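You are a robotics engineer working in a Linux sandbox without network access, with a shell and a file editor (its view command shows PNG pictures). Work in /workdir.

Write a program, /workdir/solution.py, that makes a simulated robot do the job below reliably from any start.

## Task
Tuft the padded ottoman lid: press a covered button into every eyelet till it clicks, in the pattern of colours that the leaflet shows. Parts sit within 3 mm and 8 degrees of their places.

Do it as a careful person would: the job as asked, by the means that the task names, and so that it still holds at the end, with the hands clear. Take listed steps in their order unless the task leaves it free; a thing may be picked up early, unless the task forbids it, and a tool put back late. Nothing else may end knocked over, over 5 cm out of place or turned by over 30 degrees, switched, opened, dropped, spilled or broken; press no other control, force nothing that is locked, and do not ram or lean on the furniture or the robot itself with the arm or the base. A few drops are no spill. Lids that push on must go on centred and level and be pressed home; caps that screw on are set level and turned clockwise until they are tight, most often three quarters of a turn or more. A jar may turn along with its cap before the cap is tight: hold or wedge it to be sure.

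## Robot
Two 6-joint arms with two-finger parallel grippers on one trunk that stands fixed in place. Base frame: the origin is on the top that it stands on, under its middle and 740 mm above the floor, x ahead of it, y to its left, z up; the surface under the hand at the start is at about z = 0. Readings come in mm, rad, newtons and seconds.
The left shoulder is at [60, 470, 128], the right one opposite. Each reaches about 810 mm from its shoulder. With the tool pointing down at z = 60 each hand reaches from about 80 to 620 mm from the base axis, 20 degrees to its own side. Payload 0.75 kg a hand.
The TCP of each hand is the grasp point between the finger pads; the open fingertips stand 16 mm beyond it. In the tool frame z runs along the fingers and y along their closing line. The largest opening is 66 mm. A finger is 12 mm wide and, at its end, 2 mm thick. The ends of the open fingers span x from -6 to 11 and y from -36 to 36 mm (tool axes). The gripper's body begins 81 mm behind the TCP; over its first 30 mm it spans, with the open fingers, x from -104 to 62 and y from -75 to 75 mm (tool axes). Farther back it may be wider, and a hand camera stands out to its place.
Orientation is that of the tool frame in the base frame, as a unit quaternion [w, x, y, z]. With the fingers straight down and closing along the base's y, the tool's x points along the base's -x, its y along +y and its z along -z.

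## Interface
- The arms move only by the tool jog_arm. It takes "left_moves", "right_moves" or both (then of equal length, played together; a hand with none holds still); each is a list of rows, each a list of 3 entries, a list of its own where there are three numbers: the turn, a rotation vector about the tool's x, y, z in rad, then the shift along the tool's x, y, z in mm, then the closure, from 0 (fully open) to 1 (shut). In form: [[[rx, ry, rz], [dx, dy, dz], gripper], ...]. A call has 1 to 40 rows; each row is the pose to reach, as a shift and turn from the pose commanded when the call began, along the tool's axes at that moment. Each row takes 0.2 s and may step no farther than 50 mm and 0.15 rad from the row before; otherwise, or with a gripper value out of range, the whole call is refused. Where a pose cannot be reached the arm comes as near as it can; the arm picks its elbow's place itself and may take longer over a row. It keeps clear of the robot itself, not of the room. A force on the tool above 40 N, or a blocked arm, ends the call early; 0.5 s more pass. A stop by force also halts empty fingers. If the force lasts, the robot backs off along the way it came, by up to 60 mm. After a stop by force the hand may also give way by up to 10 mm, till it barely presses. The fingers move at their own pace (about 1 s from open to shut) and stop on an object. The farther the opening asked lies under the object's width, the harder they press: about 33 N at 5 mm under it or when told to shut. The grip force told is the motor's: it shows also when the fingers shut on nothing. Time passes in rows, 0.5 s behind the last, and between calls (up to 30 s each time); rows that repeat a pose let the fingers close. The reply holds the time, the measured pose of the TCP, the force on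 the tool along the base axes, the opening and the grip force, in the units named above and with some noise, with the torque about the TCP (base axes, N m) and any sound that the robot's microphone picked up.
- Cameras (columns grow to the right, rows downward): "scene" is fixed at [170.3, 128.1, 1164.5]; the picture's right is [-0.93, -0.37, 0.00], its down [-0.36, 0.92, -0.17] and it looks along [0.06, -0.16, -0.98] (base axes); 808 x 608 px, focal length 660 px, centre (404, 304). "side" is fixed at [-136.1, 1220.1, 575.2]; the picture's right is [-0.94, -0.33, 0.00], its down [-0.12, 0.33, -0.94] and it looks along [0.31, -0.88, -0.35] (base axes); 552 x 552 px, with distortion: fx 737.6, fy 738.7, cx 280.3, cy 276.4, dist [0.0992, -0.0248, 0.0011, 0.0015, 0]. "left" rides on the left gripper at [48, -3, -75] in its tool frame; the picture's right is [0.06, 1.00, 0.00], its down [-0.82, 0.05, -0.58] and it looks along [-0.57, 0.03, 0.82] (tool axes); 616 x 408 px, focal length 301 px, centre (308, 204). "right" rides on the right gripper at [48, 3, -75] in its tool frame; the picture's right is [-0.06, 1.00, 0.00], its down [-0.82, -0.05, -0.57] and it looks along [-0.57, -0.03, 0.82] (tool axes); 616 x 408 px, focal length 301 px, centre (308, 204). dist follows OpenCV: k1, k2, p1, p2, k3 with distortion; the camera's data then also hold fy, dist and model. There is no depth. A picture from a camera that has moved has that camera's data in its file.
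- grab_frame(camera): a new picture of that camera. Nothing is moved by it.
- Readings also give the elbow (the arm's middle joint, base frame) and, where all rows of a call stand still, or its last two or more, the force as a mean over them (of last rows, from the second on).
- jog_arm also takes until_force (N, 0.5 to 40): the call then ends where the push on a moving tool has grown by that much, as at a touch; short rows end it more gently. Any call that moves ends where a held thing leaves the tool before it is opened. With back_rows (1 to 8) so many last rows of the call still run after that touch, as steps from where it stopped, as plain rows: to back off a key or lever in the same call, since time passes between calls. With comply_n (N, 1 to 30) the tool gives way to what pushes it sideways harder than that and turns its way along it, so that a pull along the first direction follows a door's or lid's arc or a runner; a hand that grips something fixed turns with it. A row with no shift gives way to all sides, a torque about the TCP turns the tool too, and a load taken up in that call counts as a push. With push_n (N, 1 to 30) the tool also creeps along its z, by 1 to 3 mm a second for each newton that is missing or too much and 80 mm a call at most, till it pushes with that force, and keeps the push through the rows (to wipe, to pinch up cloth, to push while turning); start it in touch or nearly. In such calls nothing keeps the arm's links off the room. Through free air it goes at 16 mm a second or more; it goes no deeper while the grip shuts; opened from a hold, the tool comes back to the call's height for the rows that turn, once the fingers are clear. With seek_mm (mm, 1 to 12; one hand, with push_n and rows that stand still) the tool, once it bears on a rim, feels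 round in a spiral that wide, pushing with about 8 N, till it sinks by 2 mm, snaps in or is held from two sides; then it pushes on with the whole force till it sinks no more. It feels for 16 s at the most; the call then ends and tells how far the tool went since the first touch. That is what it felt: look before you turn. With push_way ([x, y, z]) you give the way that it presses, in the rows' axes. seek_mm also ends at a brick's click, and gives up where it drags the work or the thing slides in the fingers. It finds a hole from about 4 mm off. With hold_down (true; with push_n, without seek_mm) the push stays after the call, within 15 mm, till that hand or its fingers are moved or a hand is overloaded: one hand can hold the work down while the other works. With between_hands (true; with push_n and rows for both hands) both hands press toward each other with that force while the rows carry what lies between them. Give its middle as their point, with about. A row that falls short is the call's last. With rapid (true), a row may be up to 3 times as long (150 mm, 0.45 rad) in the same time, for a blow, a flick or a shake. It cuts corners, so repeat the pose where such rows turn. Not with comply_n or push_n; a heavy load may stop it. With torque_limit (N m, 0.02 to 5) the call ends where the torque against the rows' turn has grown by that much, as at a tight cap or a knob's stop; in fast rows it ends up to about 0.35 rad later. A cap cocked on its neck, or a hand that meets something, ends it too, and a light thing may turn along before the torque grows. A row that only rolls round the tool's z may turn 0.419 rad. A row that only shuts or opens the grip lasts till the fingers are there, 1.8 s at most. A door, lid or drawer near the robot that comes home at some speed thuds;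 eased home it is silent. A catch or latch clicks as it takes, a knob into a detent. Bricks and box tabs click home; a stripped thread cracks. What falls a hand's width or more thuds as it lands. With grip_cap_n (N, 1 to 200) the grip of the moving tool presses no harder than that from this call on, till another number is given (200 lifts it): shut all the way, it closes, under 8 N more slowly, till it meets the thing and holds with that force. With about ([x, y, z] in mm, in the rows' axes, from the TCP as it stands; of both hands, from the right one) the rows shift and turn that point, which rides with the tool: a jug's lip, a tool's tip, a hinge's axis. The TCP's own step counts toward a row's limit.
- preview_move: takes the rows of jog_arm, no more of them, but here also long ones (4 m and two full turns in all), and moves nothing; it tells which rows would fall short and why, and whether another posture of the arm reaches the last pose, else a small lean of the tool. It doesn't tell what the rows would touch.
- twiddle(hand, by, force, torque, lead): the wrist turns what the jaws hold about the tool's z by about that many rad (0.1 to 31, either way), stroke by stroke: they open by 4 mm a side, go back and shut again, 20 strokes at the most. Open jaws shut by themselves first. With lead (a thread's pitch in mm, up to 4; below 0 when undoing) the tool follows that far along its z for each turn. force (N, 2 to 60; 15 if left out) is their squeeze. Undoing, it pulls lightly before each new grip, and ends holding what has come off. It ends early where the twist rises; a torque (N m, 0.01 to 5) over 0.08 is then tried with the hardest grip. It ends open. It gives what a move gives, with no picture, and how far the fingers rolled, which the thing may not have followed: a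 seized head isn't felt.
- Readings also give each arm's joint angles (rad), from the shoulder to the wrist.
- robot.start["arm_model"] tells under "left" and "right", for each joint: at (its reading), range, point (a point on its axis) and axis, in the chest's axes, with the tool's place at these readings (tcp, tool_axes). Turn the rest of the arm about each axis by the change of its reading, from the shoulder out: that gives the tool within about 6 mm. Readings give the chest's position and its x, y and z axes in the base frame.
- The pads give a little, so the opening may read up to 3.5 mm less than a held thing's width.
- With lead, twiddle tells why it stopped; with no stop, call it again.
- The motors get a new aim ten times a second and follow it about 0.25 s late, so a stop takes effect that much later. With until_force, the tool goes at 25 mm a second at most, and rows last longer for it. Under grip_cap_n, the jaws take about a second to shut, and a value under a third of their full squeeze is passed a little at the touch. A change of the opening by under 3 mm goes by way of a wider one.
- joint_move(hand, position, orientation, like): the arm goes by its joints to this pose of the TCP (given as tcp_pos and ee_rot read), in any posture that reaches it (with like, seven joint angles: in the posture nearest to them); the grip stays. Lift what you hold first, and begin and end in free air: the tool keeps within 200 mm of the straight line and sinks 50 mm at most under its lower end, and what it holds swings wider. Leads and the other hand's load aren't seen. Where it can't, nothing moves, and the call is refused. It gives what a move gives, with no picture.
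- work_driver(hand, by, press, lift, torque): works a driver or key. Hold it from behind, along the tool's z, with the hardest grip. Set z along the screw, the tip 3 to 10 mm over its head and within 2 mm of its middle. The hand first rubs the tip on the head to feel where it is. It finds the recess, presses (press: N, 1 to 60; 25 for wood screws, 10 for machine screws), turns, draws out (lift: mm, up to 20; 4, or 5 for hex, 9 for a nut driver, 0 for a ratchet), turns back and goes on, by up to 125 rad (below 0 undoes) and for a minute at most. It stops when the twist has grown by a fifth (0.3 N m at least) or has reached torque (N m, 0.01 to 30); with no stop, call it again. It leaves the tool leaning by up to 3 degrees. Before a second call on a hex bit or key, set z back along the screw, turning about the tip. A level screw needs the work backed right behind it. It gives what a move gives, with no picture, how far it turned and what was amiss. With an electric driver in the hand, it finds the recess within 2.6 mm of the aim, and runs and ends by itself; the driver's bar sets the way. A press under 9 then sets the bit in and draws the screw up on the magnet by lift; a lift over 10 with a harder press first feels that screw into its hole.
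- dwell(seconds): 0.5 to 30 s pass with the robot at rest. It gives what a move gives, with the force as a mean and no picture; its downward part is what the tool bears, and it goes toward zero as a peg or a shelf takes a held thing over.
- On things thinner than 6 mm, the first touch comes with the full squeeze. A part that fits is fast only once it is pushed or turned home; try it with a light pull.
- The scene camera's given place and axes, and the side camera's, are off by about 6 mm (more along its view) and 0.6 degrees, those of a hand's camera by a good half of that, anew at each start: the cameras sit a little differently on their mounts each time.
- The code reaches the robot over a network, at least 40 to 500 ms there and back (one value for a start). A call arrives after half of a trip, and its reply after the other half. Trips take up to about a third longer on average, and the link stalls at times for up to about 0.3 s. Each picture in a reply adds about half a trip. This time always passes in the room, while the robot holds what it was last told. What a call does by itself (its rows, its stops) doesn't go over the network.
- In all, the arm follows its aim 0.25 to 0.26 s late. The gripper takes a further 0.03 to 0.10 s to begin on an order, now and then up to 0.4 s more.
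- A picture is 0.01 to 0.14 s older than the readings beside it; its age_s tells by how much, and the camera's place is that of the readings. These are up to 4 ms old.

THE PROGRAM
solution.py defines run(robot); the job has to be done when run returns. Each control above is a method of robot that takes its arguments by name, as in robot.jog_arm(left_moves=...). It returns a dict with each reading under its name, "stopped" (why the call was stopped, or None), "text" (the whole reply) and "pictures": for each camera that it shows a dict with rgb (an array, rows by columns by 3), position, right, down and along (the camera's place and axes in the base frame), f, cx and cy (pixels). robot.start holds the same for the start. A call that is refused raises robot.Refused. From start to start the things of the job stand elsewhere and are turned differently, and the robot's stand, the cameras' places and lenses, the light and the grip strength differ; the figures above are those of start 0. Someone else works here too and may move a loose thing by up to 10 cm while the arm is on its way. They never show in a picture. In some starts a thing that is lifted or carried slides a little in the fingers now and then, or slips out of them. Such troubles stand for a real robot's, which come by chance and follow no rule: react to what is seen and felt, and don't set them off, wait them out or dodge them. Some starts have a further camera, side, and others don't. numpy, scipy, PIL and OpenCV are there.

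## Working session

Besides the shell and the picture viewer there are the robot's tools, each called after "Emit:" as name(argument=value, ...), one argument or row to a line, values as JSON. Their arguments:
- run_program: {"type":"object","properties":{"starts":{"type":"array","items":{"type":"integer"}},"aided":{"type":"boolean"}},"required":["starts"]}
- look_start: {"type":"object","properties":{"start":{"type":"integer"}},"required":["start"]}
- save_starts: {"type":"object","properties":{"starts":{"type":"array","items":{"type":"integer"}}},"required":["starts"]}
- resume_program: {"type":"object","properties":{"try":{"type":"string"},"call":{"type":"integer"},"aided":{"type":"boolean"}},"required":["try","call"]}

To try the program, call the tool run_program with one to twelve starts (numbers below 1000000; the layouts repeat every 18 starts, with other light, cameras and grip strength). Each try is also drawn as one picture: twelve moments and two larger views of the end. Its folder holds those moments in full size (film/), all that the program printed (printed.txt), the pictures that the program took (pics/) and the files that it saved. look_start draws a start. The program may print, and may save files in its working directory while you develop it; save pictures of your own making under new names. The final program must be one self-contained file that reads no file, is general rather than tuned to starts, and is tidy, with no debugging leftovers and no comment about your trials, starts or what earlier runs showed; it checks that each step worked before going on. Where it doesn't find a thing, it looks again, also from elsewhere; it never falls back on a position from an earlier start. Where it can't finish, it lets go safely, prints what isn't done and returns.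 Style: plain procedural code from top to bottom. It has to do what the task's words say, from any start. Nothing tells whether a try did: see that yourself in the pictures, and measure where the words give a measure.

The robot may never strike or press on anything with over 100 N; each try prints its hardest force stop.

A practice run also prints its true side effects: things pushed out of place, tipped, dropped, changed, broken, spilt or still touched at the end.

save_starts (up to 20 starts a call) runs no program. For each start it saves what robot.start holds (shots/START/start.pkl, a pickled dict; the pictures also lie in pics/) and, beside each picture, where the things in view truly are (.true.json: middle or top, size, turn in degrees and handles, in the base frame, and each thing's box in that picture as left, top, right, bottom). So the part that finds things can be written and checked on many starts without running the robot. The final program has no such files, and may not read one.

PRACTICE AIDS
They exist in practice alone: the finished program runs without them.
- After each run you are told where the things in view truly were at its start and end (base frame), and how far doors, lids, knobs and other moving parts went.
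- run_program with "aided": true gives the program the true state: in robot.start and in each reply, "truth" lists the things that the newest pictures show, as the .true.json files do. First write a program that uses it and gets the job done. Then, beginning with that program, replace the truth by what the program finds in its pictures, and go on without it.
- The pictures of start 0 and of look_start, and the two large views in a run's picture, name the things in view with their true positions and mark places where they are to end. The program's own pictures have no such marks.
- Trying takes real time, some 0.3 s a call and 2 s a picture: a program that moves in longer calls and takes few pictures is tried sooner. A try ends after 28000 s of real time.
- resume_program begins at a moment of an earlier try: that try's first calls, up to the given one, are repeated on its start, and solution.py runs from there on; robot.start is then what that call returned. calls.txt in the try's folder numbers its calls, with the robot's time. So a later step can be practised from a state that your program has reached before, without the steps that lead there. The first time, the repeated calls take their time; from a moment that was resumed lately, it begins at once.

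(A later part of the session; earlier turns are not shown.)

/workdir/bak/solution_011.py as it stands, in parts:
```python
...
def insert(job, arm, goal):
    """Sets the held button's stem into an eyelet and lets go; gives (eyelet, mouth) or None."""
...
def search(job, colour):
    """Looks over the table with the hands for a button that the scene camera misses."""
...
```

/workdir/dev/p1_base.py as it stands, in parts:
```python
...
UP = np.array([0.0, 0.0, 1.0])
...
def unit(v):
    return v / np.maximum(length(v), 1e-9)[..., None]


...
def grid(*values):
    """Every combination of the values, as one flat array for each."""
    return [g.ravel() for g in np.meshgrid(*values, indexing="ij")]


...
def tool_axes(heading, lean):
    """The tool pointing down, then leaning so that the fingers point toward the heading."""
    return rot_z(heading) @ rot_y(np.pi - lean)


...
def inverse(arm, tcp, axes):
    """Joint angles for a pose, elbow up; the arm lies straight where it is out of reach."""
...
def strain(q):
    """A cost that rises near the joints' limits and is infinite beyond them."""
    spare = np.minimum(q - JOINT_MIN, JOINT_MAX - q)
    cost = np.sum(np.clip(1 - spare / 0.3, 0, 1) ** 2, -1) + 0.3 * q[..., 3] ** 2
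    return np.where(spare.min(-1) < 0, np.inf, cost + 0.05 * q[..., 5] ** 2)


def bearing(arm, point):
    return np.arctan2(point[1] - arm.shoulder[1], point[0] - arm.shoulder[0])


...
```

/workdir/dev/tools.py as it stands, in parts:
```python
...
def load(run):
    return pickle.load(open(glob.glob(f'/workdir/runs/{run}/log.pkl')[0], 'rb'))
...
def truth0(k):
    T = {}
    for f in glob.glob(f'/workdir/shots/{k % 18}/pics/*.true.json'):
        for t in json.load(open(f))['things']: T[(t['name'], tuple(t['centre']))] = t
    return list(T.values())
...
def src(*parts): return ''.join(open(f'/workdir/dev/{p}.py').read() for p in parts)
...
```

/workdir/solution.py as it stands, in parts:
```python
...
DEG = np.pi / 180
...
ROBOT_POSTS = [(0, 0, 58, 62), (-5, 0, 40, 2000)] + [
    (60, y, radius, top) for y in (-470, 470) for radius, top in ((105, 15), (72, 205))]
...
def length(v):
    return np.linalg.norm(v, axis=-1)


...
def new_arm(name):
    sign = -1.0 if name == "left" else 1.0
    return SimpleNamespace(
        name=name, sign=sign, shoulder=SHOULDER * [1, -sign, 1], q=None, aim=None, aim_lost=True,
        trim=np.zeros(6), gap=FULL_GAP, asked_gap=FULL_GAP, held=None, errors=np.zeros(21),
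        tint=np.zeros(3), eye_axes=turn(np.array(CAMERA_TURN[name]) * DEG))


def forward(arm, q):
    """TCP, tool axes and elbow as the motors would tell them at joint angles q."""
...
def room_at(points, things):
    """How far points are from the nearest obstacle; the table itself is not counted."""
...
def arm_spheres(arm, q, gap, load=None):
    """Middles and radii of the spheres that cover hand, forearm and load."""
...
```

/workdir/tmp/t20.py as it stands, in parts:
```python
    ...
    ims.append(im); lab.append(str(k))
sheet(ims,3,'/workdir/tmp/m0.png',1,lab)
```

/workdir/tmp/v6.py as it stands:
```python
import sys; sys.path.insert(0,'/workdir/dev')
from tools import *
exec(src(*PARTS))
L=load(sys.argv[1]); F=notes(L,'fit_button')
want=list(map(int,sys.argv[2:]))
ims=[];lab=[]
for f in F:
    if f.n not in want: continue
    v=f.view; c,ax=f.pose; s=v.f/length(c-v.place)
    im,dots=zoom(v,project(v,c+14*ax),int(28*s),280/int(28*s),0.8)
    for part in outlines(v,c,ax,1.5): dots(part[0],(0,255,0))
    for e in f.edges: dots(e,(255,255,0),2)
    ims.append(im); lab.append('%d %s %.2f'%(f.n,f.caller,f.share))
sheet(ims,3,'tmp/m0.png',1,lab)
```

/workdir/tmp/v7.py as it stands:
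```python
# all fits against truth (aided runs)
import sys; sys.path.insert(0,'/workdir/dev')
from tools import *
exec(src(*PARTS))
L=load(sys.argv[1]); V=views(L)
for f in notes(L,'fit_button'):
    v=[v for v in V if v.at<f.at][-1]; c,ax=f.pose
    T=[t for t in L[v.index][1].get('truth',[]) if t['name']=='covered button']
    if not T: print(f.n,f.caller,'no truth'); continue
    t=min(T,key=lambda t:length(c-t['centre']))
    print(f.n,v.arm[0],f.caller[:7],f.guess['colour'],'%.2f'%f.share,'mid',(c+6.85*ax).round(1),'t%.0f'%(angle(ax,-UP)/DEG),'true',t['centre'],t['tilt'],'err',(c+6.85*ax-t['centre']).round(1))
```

```bash
cd /workdir && cp bak/solution_011.py solution.py && cat > tmp/probe_fit.py <<'E'
import sys, re; sys.path.insert(0,'/workdir/dev')
from tools import *
exec(src('p1_base'))
P=pickle.load(open('runs/012_start1/probe.pkl','rb'))
rows=[]
for o in P:
    m=re.search(r"row (\d+): ([^;]*);",o['text'])
    a=new_arm(o['arm'])
    if not m: k=len(o['path']); why='none'
    else: k=int(m.group(1))-1; why=m.group(2)
    if k<9: continue
    q=o['path'][k-1]; tcp,R,el=forward(a,q)
    pts,rad=arm_spheres(a,q,o['gap']); r=length(pts[:,:2]-a.shoulder[:2])-rad
    things=[],ROBOT_POSTS
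    room=room_at(pts,things)-rad; j=room.argmin()
    rows.append((why[-12:],o['arm'][0],o['z'],round(o['heading']/DEG),round(o['lean']/DEG),o['gap'],round(length(tcp[:2]-a.shoulder[:2])),round(room[j]),((pts[j]-tcp)@R).round(),round(pts[j][2]),round(q[0],2),round(q[2],2)))
from collections import Counter
print(Counter(r[0] for r in rows))
B=[r for r in rows if 'body' in r[0]]
print(np.percentile([r[7] for r in B],(0,10,25,50,75,90,100)))
for r in sorted(B,key=lambda r:-r[7])[:45]: print(*r[1:])
E
python3 tmp/probe_fit.py
```

```text
Counter({"robot's body": 207, 'none': 35})
[-57.  -35.8 -26.5   0.   16.5  23.4  41. ]
r 72 -133 38 66.0 150 41 [  6. -33.  16.] 56 -0.1 2.41
l 15 -81 30 46.0 198 35 [ 25. -52. -55.] 50 -0.89 2.61
r 72 -120 30 46.0 156 32 [-22. -78. -72.] 145 2.0 2.48
l 72 114 38 66.0 156 31 [-24.  59. -40.] 118 1.22 2.47
r 72 150 38 66.0 138 31 [-100.   22.  -95.] 208 -0.37 2.41
r 15 -78 23 25.0 192 31 [ 22. -78. -72.] 73 0.7 2.65
l 72 -143 38 66.0 138 30 [-100.  -22.  -95.] 208 -0.1 2.42
r 50 -51 -25 25.0 156 30 [ 10. -18.   9.] 46 0.91 2.52
l 15 117 -25 46.0 204 29 [  19.   37. -244.] 244 -0.54 2.68
l 32 116 30 25.0 162 29 [-12.  25.  -6.] 43 0.63 2.53
r 15 78 23 46.0 192 29 [ 30.  50. -40.] 40 -0.46 2.65
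l 72 -14 -25 25.0 132 28 [ 53.  -0. -83.] 170 -0.32 2.49
l 72 -14 -25 46.0 132 28 [ 53.   0. -83.] 170 0.77 2.49
l 50 -106 38 25.0 162 27 [-22. -78. -72.] 120 -0.16 2.51
l 32 -64 -25 25.0 162 27 [ 22. -78. -72.] 107 1.08 2.56
r 15 -155 -25 66.0 252 25 [  -7.  -21. -255.] 244 0.62 2.7
r 15 89 38 25.0 180 25 [-22.  78. -72.] 85 -0.08 2.59
r 15 -122 23 25.0 162 25 [-16. -30. -16.] 36 1.84 2.58
r 72 -60 -25 66.0 156 25 [ 30. -60. -40.] 121 0.4 2.5
r 32 -128 15 25.0 156 24 [-12. -25.  -6.] 41 -0.05 2.61
l 72 -114 30 25.0 156 24 [-22. -78. -72.] 145 0.43 2.5
r 50 -132 30 25.0 144 23 [ -0. -15.  16.] 36 1.14 2.51
l 32 -102 23 25.0 174 23 [-22. -78. -72.] 107 0.46 2.58
r 50 -43 0 25.0 162 23 [ 22. -78. -72.] 122 1.05 2.66
r 72 -138 30 46.0 144 22 [-100.  -22.  -95.] 204 0.3 2.46
l 15 86 15 66.0 186 22 [ 25.  56. -28.] 36 -0.04 2.65
r 50 -138 30 25.0 144 22 [-100.  -22.  -95.] 182 0.95 2.5
r 32 130 0 66.0 174 21 [ -29.   35. -239.] 271 -0.21 2.66
r 50 120 15 46.0 162 21 [-22.  78. -72.] 125 -0.18 2.58
r 32 117 23 66.0 168 21 [-9. 42.  2.] 34 -0.82 2.55
r 50 130 30 66.0 156 21 [-0. 35. 16.] 36 -0.6 2.48
l 50 121 38 46.0 150 21 [ 6. 25. 16.] 34 0.33 2.48
r 15 -107 38 46.0 168 21 [-16. -40. -16.] 37 1.01 2.52
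l 15 83 -25 46.0 174 21 [ 22.  78. -72.] 90 0.14 2.62
r 32 69 -25 46.0 162 21 [ 22.  78. -72.] 107 0.08 2.58
r 15 -48 -25 25.0 156 20 [ 20. -30. -16.] 38 -0.56 2.55
r 32 105 0 66.0 180 20 [-22.  78. -72.] 104 0.49 2.64
r 32 82 30 66.0 180 20 [ 20.  50. -16.] 36 -0.98 2.63
r 50 -128 0 46.0 168 19 [-22. -78. -72.] 122 0.79 2.64
r 32 -103 -25 46.0 180 19 [-22. -78. -72.] 88 0.36 2.66
l 32 103 15 46.0 174 19 [-22.  78. -72.] 107 0.92 2.61
r 32 -78 -25 66.0 168 19 [ 22. -78. -72.] 107 0.73 2.59
r 15 -128 38 25.0 150 19 [-16. -30. -16.] 37 1.98 2.49
l 72 -128 15 66.0 150 19 [-100.  -22.  -95.] 190 0.24 2.55
r 32 63 -25 66.0 168 19 [13. 42.  2.] 36 0.61 2.54
```

```bash
cd /workdir && cat >> tmp/probe_fit.py <<'E'
print('----')
D=[];OK=[]
for o in P:
    m=re.search(r"row (\d+): ([^;]*);",o['text']); a=new_arm(o['arm'])
    k=int(m.group(1))-1 if m else len(o['path'])
    if k<9: continue
    if m: D.append((o['path'][k-1]+o['path'][k])/2 if True else 0)
    OK+= list(o['path'][7:k])
    if m: D[-1]=np.r_[D[-1],a.sign,o['gap']]
D=np.array(D); a=new_arm('right')
tcp,R,el=forward(a,D[:,:6])
pickle.dump((D,np.array(OK)),open('tmp/probe.pkl','wb'))
import matplotlib; matplotlib.use('Agg'); import matplotlib.pyplot as plt
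f,ax=plt.subplots(1,3,figsize=(18,7))
for z,x in zip((-200,-140,-90),ax):
    p=tcp+z*R[:,:,2]-a.shoulder
    x.scatter(length(p[:,:2]),p[:,2]+128,c=np.cos(D[:,5]),cmap='coolwarm'); x.set_aspect('equal'); x.set_title(str(z)); x.grid()
plt.savefig('tmp/m0.png',dpi=70)
E
python3 tmp/probe_fit.py | tail -3
```

```text
l 72 -128 15 66.0 150 19 [-100.  -22.  -95.] 190 0.24 2.55
r 32 63 -25 66.0 168 19 [13. 42.  2.] 36 0.61 2.54
----Traceback (most recent call last):
  File "/workdir/tmp/probe_fit.py", line 34, in <module>
    import matplotlib; matplotlib.use('Agg'); import matplotlib.pyplot as plt
    ^^^^^^^^^^^^^^^^^
ModuleNotFoundError: No module named 'matplotlib'
```

View /workdir/tmp/m0.png

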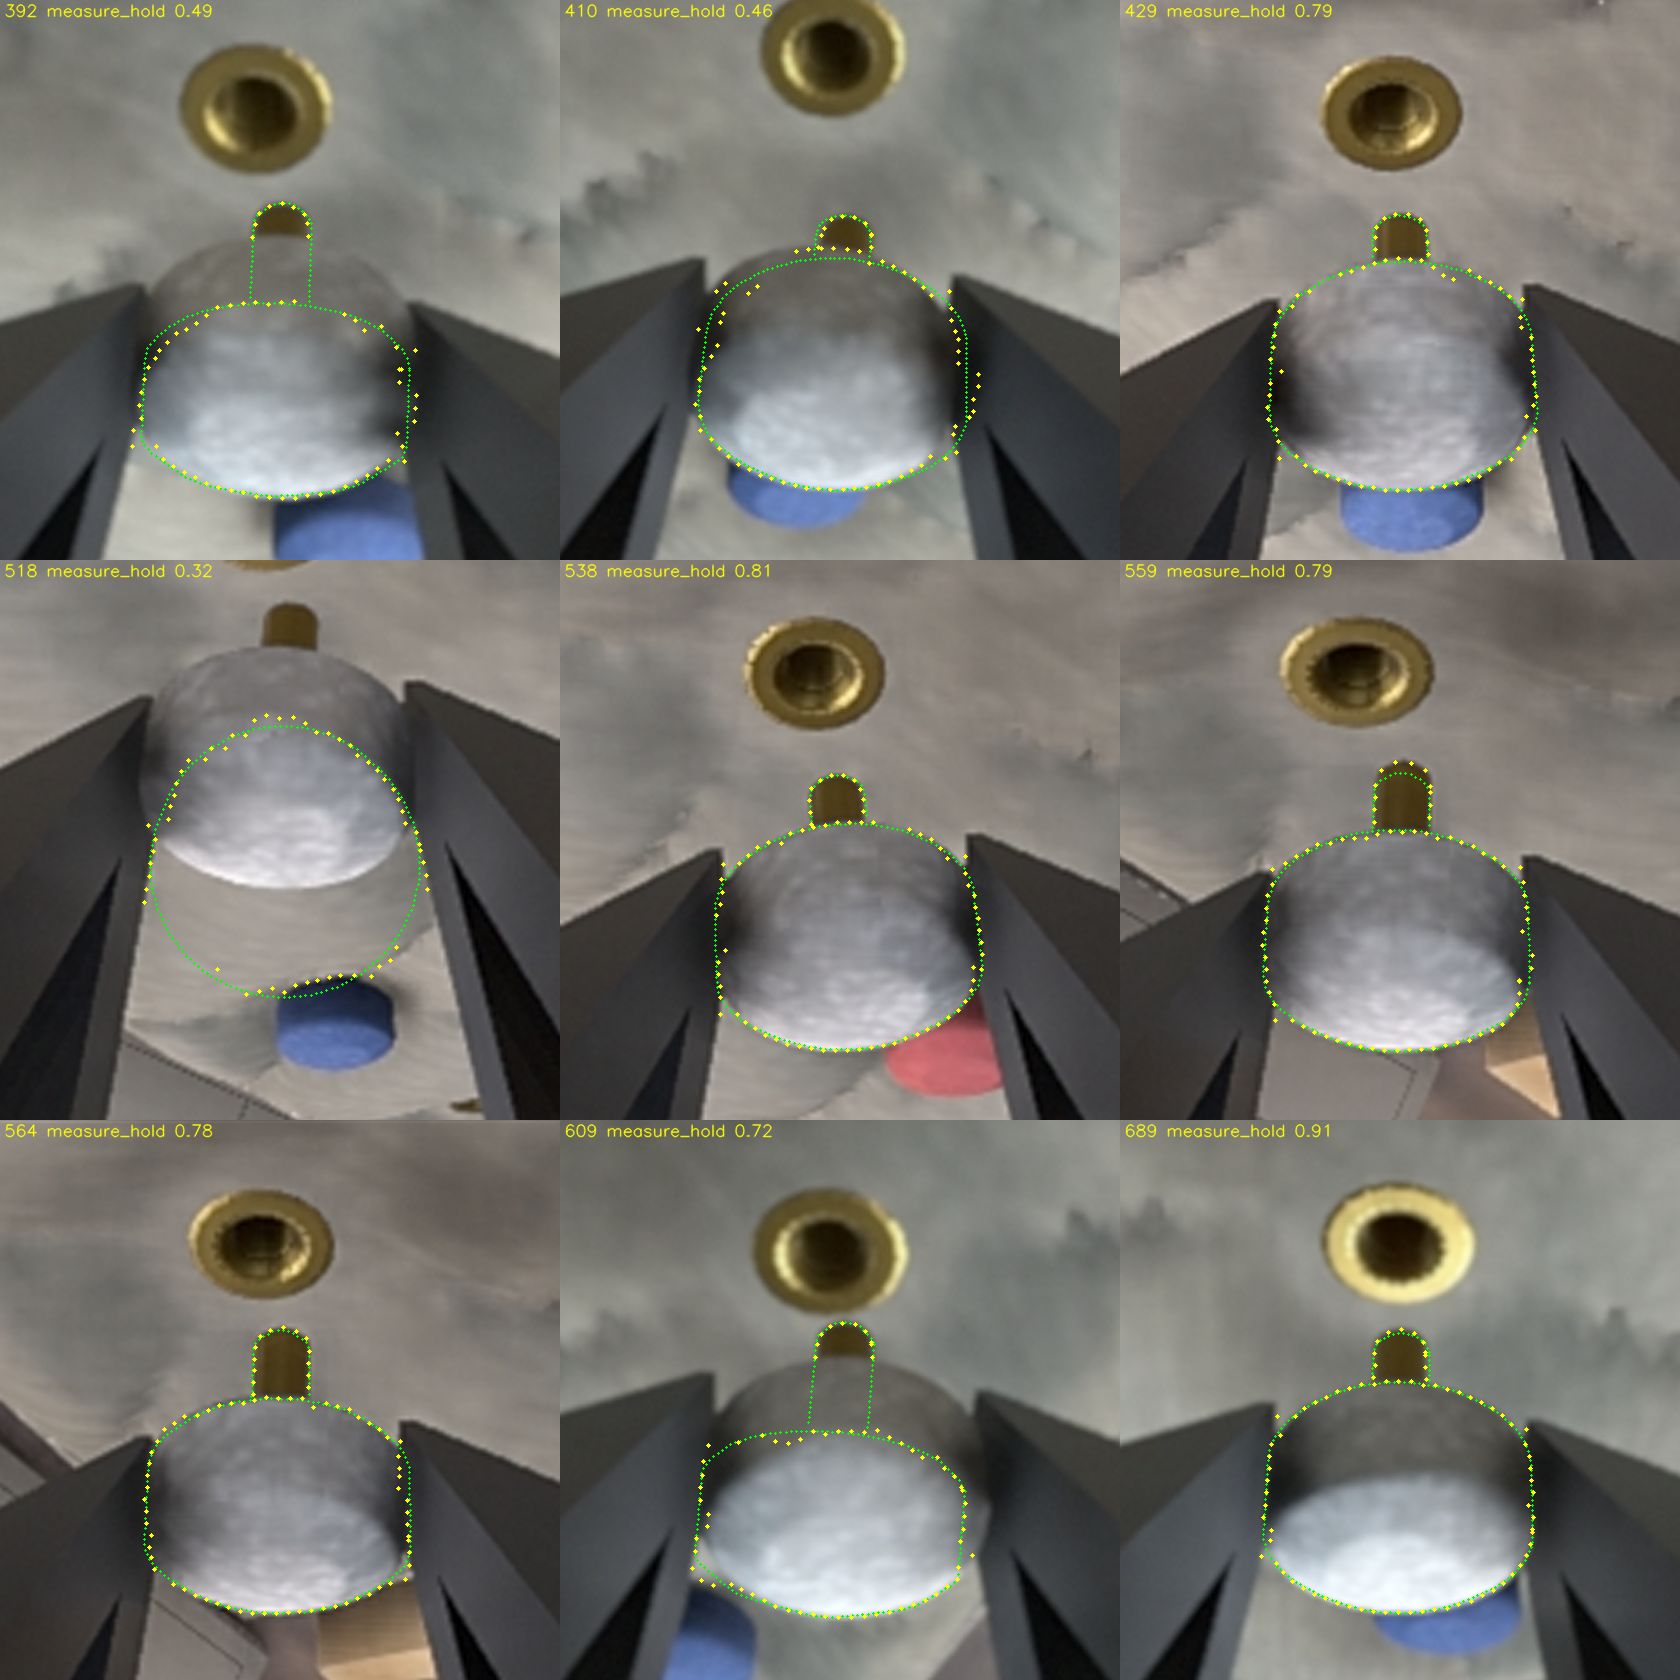

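```bash
cd /workdir && cat > tmp/pf2.py <<'E'
import sys; sys.path.insert(0,'/workdir/dev')
from tools import *
exec(src('p1_base'))
D,OK=pickle.load(open('tmp/probe.pkl','rb')); a=new_arm('right')
tcp,R,el=forward(a,D[:,:6]); 
t2,R2,e2=forward(a,OK)
ims=[]
for z in (-200,-140,-80,0):
    im=np.full((900,520,3),255,np.uint8)
    p=t2+z*R2[:,:,2]-a.shoulder
    for r,h in zip(length(p[:,:2]),p[:,2]+128): cv2.circle(im,(int(r*2),int(880-h*2.4)),1,(150,200,150),-1)
    p=tcp+z*R[:,:,2]-a.shoulder
    for r,h,c in zip(length(p[:,:2]),p[:,2]+128,np.cos(D[:,5])): cv2.circle(im,(int(r*2),int(880-h*2.4)),3,(int(127-127*c),0,int(127+127*c)),-1)
    for r in range(0,260,50): cv2.line(im,(2*r,0),(2*r,900),(200,200,200))
    for h in range(0,360,50): cv2.line(im,(0,int(880-h*2.4)),(520,int(880-h*2.4)),(200,200,200))
    ims.append(im)
cv2.imwrite('tmp/m0.png',cv2.resize(np.hstack(ims),None,fx=0.7,fy=0.7,interpolation=cv2.INTER_AREA))
E
python3 tmp/pf2.py
```

```text
(no output)
```

View /workdir/tmp/m0.png

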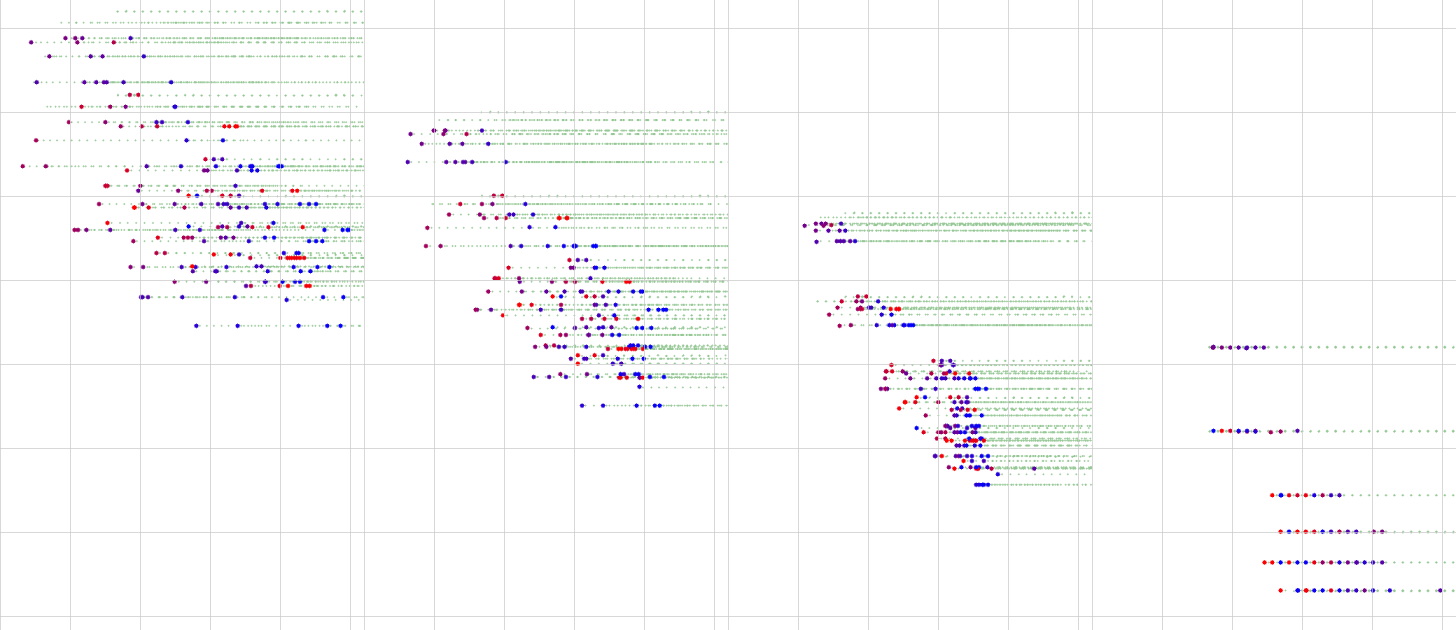

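```bash
cd /workdir && cat > tmp/pf3.py <<'E'
import sys; sys.path.insert(0,'/workdir/dev')
from tools import *
exec(src('p1_base'))
D,OK=pickle.load(open('tmp/probe.pkl','rb')); a=new_arm('right')
tcp,R,el=forward(a,D[:,:6]); t2,R2,e2=forward(a,OK)
def room(x,tcp,R,n):
    H=x[0]; out=[]
    for k in range(n):
        cx,cy,cz,r=x[1+4*k:5+4*k]
        for s in (1,-1):
            p=tcp+R@np.array([cx,s*cy,cz])-a.shoulder*[1,1,0]
            out.append(np.hypot(length(p[:,:2]),np.maximum(p[:,2]-H,0))-r)
    return np.min(out,0)
rng=np.random.default_rng(0)
for n in (1,2,3):
    best=None
    for it in range(25):
        x0=np.r_[rng.uniform(80,150),np.concatenate([[rng.normal(0,20),rng.uniform(0,30),rng.uniform(-130,-10),150] for k in range(n)])]
        r=least_squares(lambda x:np.r_[room(x,tcp,R,n),0.3*np.minimum(room(x,t2[::3],R2[::3],n),0)],x0,loss='soft_l1',f_scale=3)
        if best is None or r.cost<best.cost: best=r
    e=room(best.x,tcp,R,n); print(n,best.x.round(0),'res',np.percentile(e,(0,5,25,50,75,95,99,100)).round(1),'ok min',room(best.x,t2,R2,n).min())
E
python3 tmp/pf3.py
```

```text
1 [ 28.  -2.  27. -52. 158.] res [-17.8 -10.4  -4.8  -0.2   5.7  32.   33.8  61.2] ok min -15.12405955342507
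2 [ 31.  -4.  33. -58. 155.  34.   0.   5. 116.] res [-25.2 -12.3  -4.6   0.    5.8  23.4  32.1  58.7] ok min -32.22083656572879
3 [ 25. -58.  -0.  93.  76.  -2.  32. -53. 156. 120.  66.  70.  29.] res [-17.7 -10.1  -4.1  -0.    4.4  19.3  29.9  61.8] ok min -46.205292982990215
```

```bash
cd /workdir && cat > tmp/pf4.py <<'E'
import sys,re; sys.path.insert(0,'/workdir/dev')
from tools import *
exec(src('p1_base'))
for k in range(18):
    B=[t for t in truth0(k) if t['name']=='covered button']
    out=[]
    for t in B:
        c=np.array(t['centre']); r=min(length(c[:2]-[60,s*470]) for s in (1,-1)); r0=length(c[:2])
        if r<175 or r0<130: out.append('%s r%.0f r0 %.0f t%d'%(c[:2],r,r0,t['tilt']))
    print(k,len(B),out)
P=pickle.load(open('runs/012_start1/probe.pkl','rb'))
rows=[]
for o in P:
    m=re.search(r"row (\d+): ([^;]*);",o['text']); a=new_arm(o['arm'])
    k=int(m.group(1))-1 if m else len(o['path'])
    if k<9 or o['z']>60: continue
    q=o['path'][k-1]; tcp,R,el=forward(a,q)
    w=unit((tcp-a.shoulder)*[1,1,0])
    rows.append((round(length(tcp[:2]-a.shoulder[:2])),o['z'],round(o['heading']/DEG),o['lean']/DEG,o['gap'],'inward lean %.0f'%(np.arcsin(-R[:,2]@w)/DEG),'b %.0f'%(o['b']/DEG*-a.sign),bool(m)))
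for r in sorted(rows)[:22]: print(*r)
E
python3 tmp/pf4.py
```

```text
0 13 ['[110. -63.] r410 r0 127 t0', '[ 185. -436.] r130 r0 474 t0']
1 13 ['[ 154. -383.] r128 r0 413 t0', '[ 200. -463.] r140 r0 504 t0']
2 13 ['[ 170. -397.] r132 r0 432 t0', '[ 97. 312.] r162 r0 327 t0']
3 13 ['[ 110. -334.] r145 r0 352 t0']
4 13 ['[209. 417.] r158 r0 466 t0']
5 13 ['[191. 368.] r166 r0 415 t165', '[ 202. -407.] r155 r0 454 t0']
6 13 ['[193. 390.] r155 r0 435 t0']
7 13 ['[ 211. -413.] r161 r0 464 t0', '[152. 358.] r145 r0 389 t0']
8 13 ['[ 200. -397.] r158 r0 445 t0']
9 13 ['[158. 377.] r135 r0 409 t0']
10 13 ['[104. -60.] r412 r0 120 t0', '[ 130. -335.] r152 r0 359 t4']
11 13 ['[118. -34.] r440 r0 123 t0', '[  84. -325.] r147 r0 336 t0', '[ 217. -514.] r163 r0 558 t0']
12 13 ['[221. 433.] r165 r0 486 t0']
13 13 ['[ 135. -323.] r165 r0 350 t0', '[196. 402.] r152 r0 447 t0']
14 13 ['[ 52. 108.] r362 r0 120 t0', '[ 125. -316.] r167 r0 340 t0']
15 13 ['[117. 310.] r170 r0 331 t0']
16 13 ['[147. 322.] r172 r0 354 t0']
17 13 ['[197. 417.] r147 r0 461 t0']
126 32 -9 -25.0 25.0 inward lean 25 b -36 True
132 32 26 -25.0 66.0 inward lean 22 b -75 True
138 15 -42 -25.0 25.0 inward lean 18 b -19 True
138 32 -164 0.0 46.0 inward lean 0 b -65 True
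138 50 17 0.0 46.0 inward lean -0 b -72 True
144 32 38 -25.0 66.0 inward lean 20 b -20 True
144 50 -160 0.0 66.0 inward lean 0 b -22 True
144 50 -138 29.999999999999996 25.0 inward lean 22 b -37 True
144 50 -132 29.999999999999996 25.0 inward lean 19 b -46 True
150 15 -128 38.0 25.0 inward lean 22 b -90 True
150 15 124 23.0 25.0 inward lean 13 b -48 True
150 32 -120 29.999999999999996 46.0 inward lean 14 b 10 True
150 32 140 23.0 46.0 inward lean 17 b 14 True
150 50 -117 23.0 25.0 inward lean 10 b -66 True
150 50 -8 14.999999999999998 46.0 inward lean -15 b 11 True
150 50 -6 14.999999999999998 25.0 inward lean -15 b 13 True
150 50 121 38.0 46.0 inward lean 18 b 8 True
156 15 -48 -25.0 25.0 inward lean 16 b 16 True
156 15 23 0.0 66.0 inward lean 0 b -54 True
156 15 45 -25.0 46.0 inward lean 17 b 1 True
156 32 -128 14.999999999999998 25.0 inward lean 9 b 15 True
156 32 -125 38.0 66.0 inward lean 21 b 11 True
```

```bash
cd /workdir && cat > tmp/pf3.py <<'E'
import sys; sys.path.insert(0,'/workdir/dev')
from tools import *
exec(src('p1_base'))
D,OK=pickle.load(open('tmp/probe.pkl','rb')); a=new_arm('right')
D=D[D[:,2]<2.69]
tcp,R,el=forward(a,D[:,:6]); gap=D[:,7]
OK=OK[::4]; t2,R2,e2=forward(a,OK)
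def room(x,tcp,R,n,gap):
    H,hx,hy,kg=x[:4]; out=[]
    for k in range(n):
        cx,cy,cz,r=x[4+4*k:8+4*k]
        for s in (1,-1):
            p=tcp+R@np.array([cx,s*cy,cz])-a.shoulder*[1,1,0]+R[:,:,1]*(s*kg*(gap-46)/2)[:,None]*(k==0)
            out.append(length(np.maximum(np.abs(p)-[hx,hy,H],0))-r)
    return np.min(out,0)
rng=np.random.default_rng(0)
for n in (1,2,3):
    best=None
    for it in range(25):
        x0=np.r_[rng.uniform(20,100),60,60,0.5,np.concatenate([[rng.normal(0,20),rng.uniform(0,50),rng.uniform(-130,-10),rng.uniform(20,80)] for k in range(n)])]
        r=least_squares(lambda x:np.r_[room(x,tcp,R,n,gap),0.3*np.minimum(room(x,t2,R2,n,np.full(len(OK),25.)),0)],x0,loss='soft_l1',f_scale=3)
        if best is None or r.cost<best.cost: best=r
    e=room(best.x,tcp,R,n,gap); print(n,best.x.round(1),'res',np.percentile(e,(0,5,25,50,75,95,99,100)).round(1))
for d,x,t,r in sorted(zip(D,e,tcp,R),key=lambda z:-abs(z[1]))[:20]: print(d.round(2),round(x),(t-a.shoulder*[1,1,0]).round())
E
python3 tmp/pf3.py
```

```text
1 [158.1 169.6 178.3   2.4  -8.1  47.7  13.6   0. ] res [-0. -0. -0. -0. -0. -0. -0. -0.]
2 [196.9 141.2 129.4  10.8  20.8  52.9  17.4  -0.   -5.1 -20.6 -34.5  -0. ] res [0. 0. 0. 0. 0. 0. 0. 0.]
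3 [  47.9   26.7   23.4   -1.9  107.3   40.5   59.6   14.8  -10.9 -100.5  -97.1   81.7   -3.1   32.4  -39.7  112. ] res [-14.   -6.1  -3.2  -0.    4.   12.2  37.8  39. ]
[ 1.48 -1.28  2.62 -0.44  1.79 -1.66 -1.   46.  ] 39 [ 85.  14. 160.]
[-1.3  -1.12  2.59  0.44  1.72  1.46  1.   66.  ] 38 [ 91. -17. 160.]
[ 1.08 -0.99  2.57 -0.39  1.76 -1.14 -1.   66.  ] 37 [ 87.   2. 160.]
[-0.1  -0.11  2.42 -0.27  1.45  2.82  1.   66.  ] 16 [131. -66.  72.]
[-0.21 -1.1   2.67  0.63  1.78 -1.85  1.   25.  ] 15 [ 42. 109. 160.]
[ 1.17 -0.15  2.62 -0.28  1.02  2.68 -1.   25.  ] -14 [ 98. 110.  15.]
[-0.11 -0.12  2.43  0.21  1.46 -2.89 -1.   66.  ] 13 [132.  27.  72.]
[ 2.01 -0.24  2.49 -0.31  1.34  2.64  1.   46.  ] 13 [ -5. 153.  72.]
[-0.38 -0.1   2.42  0.17  1.47 -2.94  1.   66.  ] 12 [134. -17.  72.]
[ 1.99 -0.79  2.58 -0.49  1.81  2.31  1.   46.  ] 11 [ 67.  73. 160.]
[ 1.92 -1.02  2.65 -0.63  1.71  1.85 -1.   25.  ] 11 [ 98.  75. 160.]
[-1.07 -0.48  2.68  0.6   1.08 -1.99 -1.   25.  ] 10 [157. -81.  72.]
[ 0.3  -0.22  2.47 -0.21  1.38  2.8   1.   46.  ] 10 [141.   1.  72.]
[ 0.62 -0.37  2.69 -0.36  0.81  1.65 -1.   66.  ] 10 [173.  60.  32.]
[-0.35 -0.8   2.67  0.37  1.52  0.95  1.   25.  ] -9 [ 88.  44. 110.]
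[ 2.12 -0.47  2.67 -0.56  1.15  2.12  1.   66.  ] 9 [ 12. 165.  72.]
[ 1.59 -0.55  2.54 -0.14  1.56 -0.31  1.   46.  ] 9 [ 27.  89. 110.]
[ 1.66 -0.54  2.54 -0.14  1.56 -0.29 -1.   25.  ] 9 [ 19.  91. 110.]
[ 1.12 -0.34  2.64 -0.45  1.08 -0.88  1.   46.  ] -8 [133.  98.  50.]
[ 1.83 -0.17  2.57 -0.32  1.1  -0.53  1.   66.  ] 8 [ 16. 158.  32.]
```

```bash
cd /workdir && cat > tmp/pf3.py <<'E'
import sys; sys.path.insert(0,'/workdir/dev')
from tools import *
exec(src('p1_base'))
D,OK=pickle.load(open('tmp/probe.pkl','rb')); a=new_arm('right')
tcp,R,el=forward(a,D[:,:6]); keep=(tcp[:,2]<90); D,tcp,R=D[keep],tcp[keep],R[keep]
def room(x,tcp,R,n):
    out=[]
    for k in range(n):
        H,cx,cy,cz,r=x[5*k:5+5*k]
        for s in (1,-1):
            p=tcp+R@np.array([cx,s*cy,cz])-a.shoulder*[1,1,0]
            out.append(np.hypot(length(p[:,:2]),np.maximum(p[:,2]-H,0))-r)
    return np.min(out,0)
rng=np.random.default_rng(0)
for n in (1,2,3):
    best=None
    for it in range(60):
        x0=np.concatenate([[rng.uniform(20,150),rng.normal(0,20),rng.uniform(0,60),rng.uniform(-130,-10),rng.uniform(90,150)] for k in range(n)])
        r=least_squares(lambda x:room(x,tcp,R,n),x0,loss='soft_l1',f_scale=3)
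        if best is None or r.cost<best.cost: best=r
    e=room(best.x,tcp,R,n); print(n,best.x.round(0),'res',np.percentile(e,(0,5,25,50,75,95,99,100)).round(1))
    if n==2: X=best.x
for d,x,t,r in sorted(zip(D,e,tcp,R),key=lambda z:-z[1])[:8]: print(d.round(2),round(x),(t-a.shoulder*[1,1,0]).round())
c=np.array([154,-383,21.7]); b=bearing(a,c)
print('     ',np.arange(-180,181,15))
for lean in range(-52,53,15):
    out=[]
    for h in range(-180,181,15):
        ax=tool_axes(b+h*DEG,lean*DEG); t=c-12*ax[:,2]
        q=inverse(a,t,ax)
        out.append(min(room(X,(t+dz*UP)[None],ax[None],2)[0] for dz in (0,20,45)) if np.isfinite(strain(q)) else np.nan)
    print(lean,np.array(out).round(0))
E
python3 tmp/pf3.py
```

```text
1 [ 24.  -2.  32. -52. 157.] res [-16.  -10.1  -4.5  -0.1   4.1  19.1  26.8  61.3]
2 [ 47.  -0.  31. -24. 138. -25.  -9.  23. -92. 205.] res [-13.7  -9.4  -3.5  -0.1   3.5   7.8  13.6  24.9]
3 [  17.   -1.   35.  -58.  158.   -2.  -25.    1. -148.  223.  123.    2.   38.   -2.  122.] res [-16.  -10.7  -3.1  -0.1   2.8   7.3  11.   18.2]
[ 1.57 -0.42  2.81 -0.02  0.5   0.06  1.   25.  ] 18 [  3. 189.  15.]
[-1.07 -0.48  2.68  0.6   1.08 -1.99 -1.   25.  ] 12 [157. -81.  72.]
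[-0.9  -0.6   2.91  0.99  0.57 -1.6   1.   46.  ] 9 [187. -89.  50.]
[ 0.77 -0.43  2.63 -0.    0.95  2.   -1.   46.  ] 8 [122. 119.  50.]
[ 1.05 -0.48  2.66 -0.    0.96  0.75  1.   25.  ] 8 [ 79. 138.  50.]
[ 0.68 -0.46  2.65  0.    0.95 -0.97 -1.   66.  ] 8 [128. 104.  50.]
[ 0.5  -0.55  2.85 -0.49  0.6   1.11 -1.   66.  ] 8 [179.  38.  32.]
[ 0.79 -0.46  2.65 -0.    0.95  2.23  1.   46.  ] 7 [117. 117.  50.]
      [-180 -165 -150 -135 -120 -105  -90  -75  -60  -45  -30  -15    0   15   30   45   60   75   90  105  120  135  150  165  180]
-52 [ nan  nan  nan -81. -67. -50. -37. -27. -16.  -5.   5.  14.  21.  14.   5.  -5. -16. -27. -37. -50. -67. -81.  nan  nan  nan]
-37 [ nan  nan  nan -62. -53. -44. -38. -30. -21. -11.  -1.   7.  15.   7.  -1. -11. -21. -30. -38. -44. -53. -62.  nan  nan  nan]
-22 [ nan  nan -46. -44. -43. -43. -40. -34. -26. -18.  -9.  -1.   7.  -1.  -9. -18. -26. -34. -40. -43. -43. -44. -46.  nan  nan]
-7 [ nan -24. -27. -33. -38. -40. -40. -37. -32. -25. -18.  -9.  -1.  -9. -18. -25. -32. -37. -40. -40. -38. -33. -27. -24.  nan]
8 [ nan  -9. -17. -25. -32. -37. -40. -41. -38. -33. -26. -19. -10. -19. -26. -33. -38. -41. -40. -37. -32. -25. -17.  -9.  nan]
23 [ nan  nan  -9. -17. -26. -34. -40. -43. -43. -41. -35.  nan  nan  nan -35. -41. -43. -43. -40. -34. -26. -17.  -9.  nan  nan]
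38 [ nan  nan  nan -11. -21. -30. -38. -45. -48. -51.  nan  nan  nan  nan  nan -51. -48. -45. -38. -30. -21. -11.  nan  nan  nan]
```

```bash
cd /workdir && cat tmp/v8.py; python3 tmp/v8.py 011_start1 405 458 | cut -c1-150; grep -n "joint_move" runs/011_start1/calls.txt | head -20 | cut -c1-100; sed -n '/^ 44[0-9]\|^ 45[0-6]/p' runs/011_start1/trace.txt | grep -v "stops so far: ., the hardest at .. N$" | cut -c1-200
```

```text
import sys; sys.path.insert(0,'/workdir/dev')
from tools import *
exec(src(*PARTS))
L=load(sys.argv[1]); a,b=int(sys.argv[2]),int(sys.argv[3])
for i,(n,d) in enumerate(L):
    if n=='note' and d['tag']=='move' and a<=d['n']<=b:
        m=SimpleNamespace(**d); arm=new_arm(m.arm); r=L[i-1][1] if L[i-1][0]!='note' else {}
        print(m.n,m.arm[0],m.caller,'stopped' if m.stopped else '','goal',forward(arm,m.stops[-1])[0].round(0),'q-goal',((m.q-m.stops[-1])*1000).round(0),'cmd-q',((m.cmd-m.q)*1000).round(0),'F',r.get(m.arm+'_wrist_force'))
    elif n in('joint_move',) and a<=d['n']<=b: print(d['n'],n,d['kw']['hand'],d[d['kw']['hand']+'_tcp_pos'],np.round(d['kw']['position']))
406 l descend  goal [355. 381.  30.] q-goal [ -1.  -2.  -1. -11.  -1.  19.] cmd-q [-11.   8.   8.  17.  -7. -41.] F [0.8, -0.4, 3.1]
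408 l rise  goal [355. 383.  69.] q-goal [-1.  6. -3. -7.  9.  9.] cmd-q [-10. -16.  -3.   7.  -9. -25.] F [1.2, 0.1, -4.3]
409 l follow_route  goal [273.  62.  86.] q-goal [  7.   4. -19. -14.  11.  20.] cmd-q [ -5.  -6.   4.  17. -15. -23.] F [-2.2, 5.4, -0.6]
411 l follow_route  goal [ 96. 151.  51.] q-goal [ -4.   4. -21.  -2.   9.  -0.] cmd-q [ 6. -7.  8. -1. -5.  3.] F [-1.2, 5.6, -0.2]
413 l descend  goal [ 98. 147.  21.] q-goal [ -3.   2. -15.  -0.  10.   2.] cmd-q [  6.  -8.  27.   2. -21.  -5.] F [0.5, -1.9, 2.5]
415 l rise  goal [100. 144.  62.] q-goal [ -1.   6. -14.   2.   8.  -2.] cmd-q [  4. -36.  14.  -0. -11.   5.] F [0.2, 0.2, -4.3]
417 l follow_route  goal [170. 695. 333.] q-goal [ -6. -10.  -7.  -1.  18.   9.] cmd-q [  8.   8.   4.  -2. -22.  -6.] F [0.2, 0.9, 4.3]
419 r follow_route  goal [ 391. -467.  106.] q-goal [ 5. -2. -2. -2.  2.  3.] cmd-q [-3. -0. -0. -1. -6. -0.] F [1.1, 0.6, 2.3]
421 r follow_route  goal [ 352. -470.   71.] q-goal [ 1.  2.  1. -3. -4. -1.] cmd-q [ -3. -19.  -2.   6.  -1.  -2.] F [4.8, -0.2, -0.6]
425 r descend  goal [ 352. -469.   33.] q-goal [ 1.  2.  1.  3. -2. -0.] cmd-q [-3. -0. -2.  6.  1. -6.] F [0.0, -0.8, 2.6]
427 r rise  goal [ 352. -469.   71.] q-goal [-5.  4.  1.  3.  5. -0.] cmd-q [  1. -18. -15.  -1.   3.   1.] F [1.1, 0.2, -6.0]
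428 r follow_route  goal [ 271. -185.   91.] q-goal [ 2. -3.  4.  4. -2. -6.] cmd-q [-2.  1. -7. -1. -2.  3.] F [0.6, 0.3, 2.7]
431 r descend  goal [ 270. -184.   63.] q-goal [ 3.  0. -3. -6.  1.  8.] cmd-q [ -1.  -3.   1.  12.  -4. -11.] F [1.4, 0.2, 1.9]
433 r rise  goal [ 270. -184.   91.] q-goal [ 1. -2.  4. -2.  0. -1.] cmd-q [ -1. -19. -18.   1.   5.   5.] F [0.5, 1.0, -4.8]
437 r descend stopped goal [ 270. -180.   65.] q-goal [  1. -15.  -9.  -9.  17.  19.] cmd-q [ 0.  2. -1.  5. -0. -9.] F [-0.9, 0.2, 1.0]
438 r rise  goal [ 271. -180.  112.] q-goal [ -2.  -5. -11.   1.  23.  -2.] cmd-q [  2. -16.  -3.  -1. -17.   5.] F [0.3, 1.1, -3.9]
440 r follow_route  goal [ 170. -695.  333.] q-goal [  3.   4. -21.  -5.  16.  -2.] cmd-q [ -5. -21.   6.   2. -12.   5.] F [0.3, -0.9, -2.0]
441 joint_move right [169.2, -694.8, 332.8] [ 170. -695.  333.]
443 r follow_route  goal [114. 123. 105.] q-goal [ 8.  3.  4.  0. -6.  6.] cmd-q [ -6.  -6. -19.   3.   2.  -3.] F [-1.3, -11.8, -0.9]
445 r follow_route  goal [ 170. -695.  333.] q-goal [ -7.   2. -11.   3.   8.  -5.] cmd-q [  5. -19.   9.  -6.  -4.   2.] F [1.3, -4.3, 3.0]
447 l follow_route  goal [101. 142.  62.] q-goal [-11.   3. -22.   4.  15.   2.] cmd-q [ 13.  -5.   9.  -1. -18.  -5.] F [-1.2, 6.3, 0.8]
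450 l descend  goal [100. 142.  21.] q-goal [ 3. -1. -5.  2.  6.  3.] cmd-q [  8.  -7.  29.  -3. -23. -10.] F [-0.2, -1.7, 2.4]
452 l rise  goal [ 99. 141.  62.] q-goal [ 1.  0.  0.  2.  4. -4.] cmd-q [  8. -32.  11.  -6. -13.   3.] F [0.8, -0.1, -3.9]
453 l follow_route  goal [ 327. -139.   84.] q-goal [ -9.  42. -86.   7.  56.  -8.] cmd-q [  7. -46.  70.  -4. -53.   5.] F [-5.3, 12.4, -1.9]
454 l follow_route  goal [ 97. 154.  52.] q-goal [ -6.   8. -31.   0.  21.  14.] cmd-q [  6. -10.  30.   2. -24. -17.] F [1.1, -0.4, 2.8]
456 l descend  goal [100. 149.  24.] q-goal [ -1.  -3. -13.   1.   2.   2.] cmd-q [  6.  -5.  24.   2. -18. -16.] F [1.0, -1.3, 2.3]
458 l rise  goal [101. 144.  66.] q-goal [  1.   2. -13.   2.   3.  -8.] cmd-q [  4. -34.  12.  -5. -11.   0.] F [-0.7, 0.0, -4.3]
2:2 6.6 s joint_move
4:4 10.6 s joint_move
69:69 179.8 s joint_move
93:93 230.9 s joint_move
200:200 523.9 s joint_move
236:236 615.0 s joint_move
246:246 639.1 s joint_move
253:253 661.9 s joint_move
259:259 678.6 s joint_move
317:317 831.4 s joint_move
342:342 896.3 s joint_move
366:366 947.6 s joint_move
374:374 971.0 s joint_move
380:380 984.4 s joint_move
441:441 1135.5 s joint_move
482:482 1250.4 s joint_move
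597:597 1532.8 s joint_move
717:717 1838.2 s joint_move
723:723 1853.9 s joint_move
792:792 2031.1 s joint_move
 442 1136 ---- work_on white [ 98. 146.  22.] score 1.36 loose 6 seated 7
 444 1146 inspect True right white [ 96.4 148.   13.5] t59 y107
 449 1166 line_up True [ 0.4 -3.5  1. ]
 450 1168 descend 1.6 [-1.3 -1. ]
 452 1172 pick True left [ 1.  0. 12.] s30 y0.00 gap 46 cost 0.8 direct True -> 24.3
 453 1177 travel False
 453 1177 hover None
 453 1177 plan_lay_down True
 455 1185 measure_hold True [-1.  -0.1 13.7] s29 y-0.08
 456 1188 descend 3.4 [ 1.5 -4.4]
```

```bash
cd /workdir && python3 tmp/v8.py 011_start1 0 830 | grep -E "l follow_route  goal \[170. 695|joint_move|stopped" | cut -c1-100 | sed 's/cmd-q.*//' | head -60
```

```text
1 l follow_route  goal [170. 695. 333.] q-goal [-30.   8.   5.  19.  -3. -23.] 
2 joint_move left [170.2, 696.5, 329.6] [170. 695. 333.]
4 joint_move right [170.2, -693.9, 332.5] [ 170. -695.  333.]
22 l follow_route  goal [170. 695. 333.] q-goal [ 2.  0. -3. -2. -1.  3.] 
65 r descend stopped goal [ 330. -221.   66.] q-goal [ -1. -13. -10.  -8.  24.  16.] 
69 joint_move right [169.3, -694.8, 332.7] [ 170. -695.  333.]
89 l descend stopped goal [331.  97.  59.] q-goal [ -2. -15. -12.  -5.  22.  15.] 
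92 l follow_route  goal [170. 695. 333.] q-goal [  7.  11. -30.  -3.  24.   3.] 
93 joint_move left [170.7, 696.8, 330.3] [170. 695. 333.]
107 l follow_route  goal [170. 695. 333.] q-goal [ 1. -7.  3. -1. -2.  4.] 
113 l follow_route  goal [170. 695. 333.] q-goal [ -0.   8. -15.  -3.   7.   3.] 
131 l follow_route  goal [170. 695. 333.] q-goal [  8.   4. -17.  -4.  11.  11.] 
143 l follow_route  goal [170. 695. 333.] q-goal [  4.   3. -11.  -4.   6.   8.] 
154 l follow_route  goal [170. 695. 333.] q-goal [-5. -2. -7. -1.  6.  1.] 
180 r follow_route stopped goal [ 563. -398.  105.] q-goal [-36. -41.  34.  -6.  -3.  27.] 
200 joint_move right [170.2, -696.4, 330.8] [ 170. -695.  333.]
236 joint_move right [169.8, -695.1, 331.4] [ 170. -695.  333.]
246 joint_move right [170.7, -694.7, 331.4] [ 170. -695.  333.]
250 r follow_route stopped goal [ 159. -384.   71.] q-goal [ 67. -24. -89. -45.  91. 531.] 
253 joint_move right [169.9, -695.8, 331.3] [ 170. -695.  333.]
257 r follow_route stopped goal [ 156. -375.   70.] q-goal [ -147.   -69.   -65.    85.    42. -1065
259 joint_move right [170.4, -694.4, 332.3] [ 170. -695.  333.]
281 l follow_route  goal [170. 695. 333.] q-goal [-7. -5. -0. -0. 10.  2.] 
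301 r follow_route stopped goal [ 564. -413.  105.] q-goal [-42. -25.  -1.  -6.  24.  55.] 
317 joint_move right [169.6, -694.5, 329.8] [ 170. -695.  333.]
321 l follow_route  goal [170. 695. 333.] q-goal [-0. -9.  2. -0. 12. 10.] 
339 r descend stopped goal [269. -20.  67.] q-goal [  4. -14.  -7.   7.  23. -14.] 
342 joint_move right [170.2, -696.4, 329.9] [ 170. -695.  333.]
362 r descend stopped goal [ 272. -102.   64.] q-goal [ -5. -12.  -4.  10.  12.   9.] 
366 joint_move right [170.6, -695.8, 330.3] [ 170. -695.  333.]
371 r follow_route stopped goal [ 162. -381.   70.] q-goal [ 55. -91. -31. -36.  25. 730.] 
374 joint_move right [169.3, -694.6, 330.5] [ 170. -695.  333.]
378 r follow_route stopped goal [ 158. -383.   65.] q-goal [ -2.  17. -40.  -1.  42.   3.] 
380 joint_move right [169.9, -694.2, 329.1] [ 170. -695.  333.]
399 l follow_route  goal [170. 695. 333.] q-goal [  6.  -4. -15.   4.  16.  19.] 
417 l follow_route  goal [170. 695. 333.] q-goal [ -6. -10.  -7.  -1.  18.   9.] 
437 r descend stopped goal [ 270. -180.   65.] q-goal [  1. -15.  -9.  -9.  17.  19.] 
441 joint_move right [169.2, -694.8, 332.8] [ 170. -695.  333.]
459 l follow_route  goal [170. 695. 333.] q-goal [ -7. -14.  -4.  -4.  16.   8.] 
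478 l descend stopped goal [271.  57.  60.] q-goal [ -0. -14.  -9.  -2.  13.  10.] 
481 l follow_route  goal [170. 695. 333.] q-goal [ -3. -16.  -6.  -2.  26.   9.] 
482 joint_move left [169.0, 695.2, 332.9] [170. 695. 333.]
594 r descend stopped goal [ 331. -139.   66.] q-goal [ -2. -14.  -8.   2.  23.  -4.] 
597 joint_move right [170.1, -694.9, 331.3] [ 170. -695.  333.]
617 l follow_route  goal [170. 695. 333.] q-goal [ 8.  1. -1. -5.  0. 12.] 
635 l follow_route  goal [170. 695. 333.] q-goal [ -7.  10. -15.  -3.   6.  -3.] 
658 l follow_route  goal [170. 695. 333.] q-goal [ 2.  1. -7. -1.  8.  3.] 
675 l follow_route  goal [170. 695. 333.] q-goal [-2. -6. -7. -4. 11.  5.] 
711 l follow_route  goal [170. 695. 333.] q-goal [ -0.   4. -11.  -7.   5.   1.] 
715 r follow_route stopped goal [ 549. -428.   60.] q-goal [  75. -293.  291. -207. -272. -784.] cmd
717 joint_move right [169.5, -694.3, 329.5] [ 170. -695.  333.]
721 r follow_route stopped goal [ 549. -426.   61.] q-goal [ 148. -119.  -34.  -89.  -25. -377.] cmd
723 joint_move right [170.5, -695.4, 330.4] [ 170. -695.  333.]
789 r follow_route stopped goal [ 161. -381.   71.] q-goal [  83.  -92.  -31.  -53.   -2. 1485.] cmd
792 joint_move right [170.3, -695.0, 331.7] [ 170. -695.  333.]
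797 r follow_route stopped goal [ 159. -385.   70.] q-goal [ 261.   16. -102. -124.  113.  610.] cmd
800 joint_move right [170.4, -696.2, 327.9] [ 170. -695.  333.]
804 r follow_route stopped goal [ 156. -380.   73.] q-goal [-10.   8. -19.   6.  15.  25.] 
807 joint_move right [170.1, -695.4, 330.6] [ 170. -695.  333.]
811 r follow_route stopped goal [ 162. -389.   66.] q-goal [ 331. -149.  -87. -196.   26. 1336.] cmd
```

```bash
cd /workdir && python3 tmp/v7.py 011_start13 | head -12; python3 tmp/v6.py 011_start1 157 159 165 182 185 192 262 264 303 && python3 -c "
import cv2; im=cv2.imread('tmp/m0.png'); cv2.imwrite('tmp/m0.png',cv2.resize(im,None,fx=0.65,fy=0.65,interpolation=cv2.INTER_AREA))"
```

```text
48 r inspect red 1.00 mid [ 457.1 -225.    -0.1] t3 true [454.0, -232.0, 15.0] 165 err [  3.1   7.  -15.1]
50 r pick red 0.94 mid [ 459.  -225.1   -0.5] t11 true [454.0, -232.0, 15.0] 165 err [  5.    6.9 -15.5]
56 r measure red 0.94 mid [ 340.4 -106.2   79.8] t9 true [337.0, -112.0, 94.0] 170 err [  3.4   5.8 -14.2]
58 r measure red 0.94 mid [338.8  52.4  67.6] t0 true [336.0, 46.0, 81.0] 178 err [  2.8   6.4 -13.4]
63 r press red 0.90 mid [339.3  52.6  39.3] t3 true [337.0, 46.0, 54.0] 172 err [  2.3   6.6 -14.7]
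204 r inspect blue 1.00 mid [ 495.3 -135.7   12.8] t0 true [491.0, -143.0, 15.0] 0 err [ 4.3  7.3 -2.2]
```

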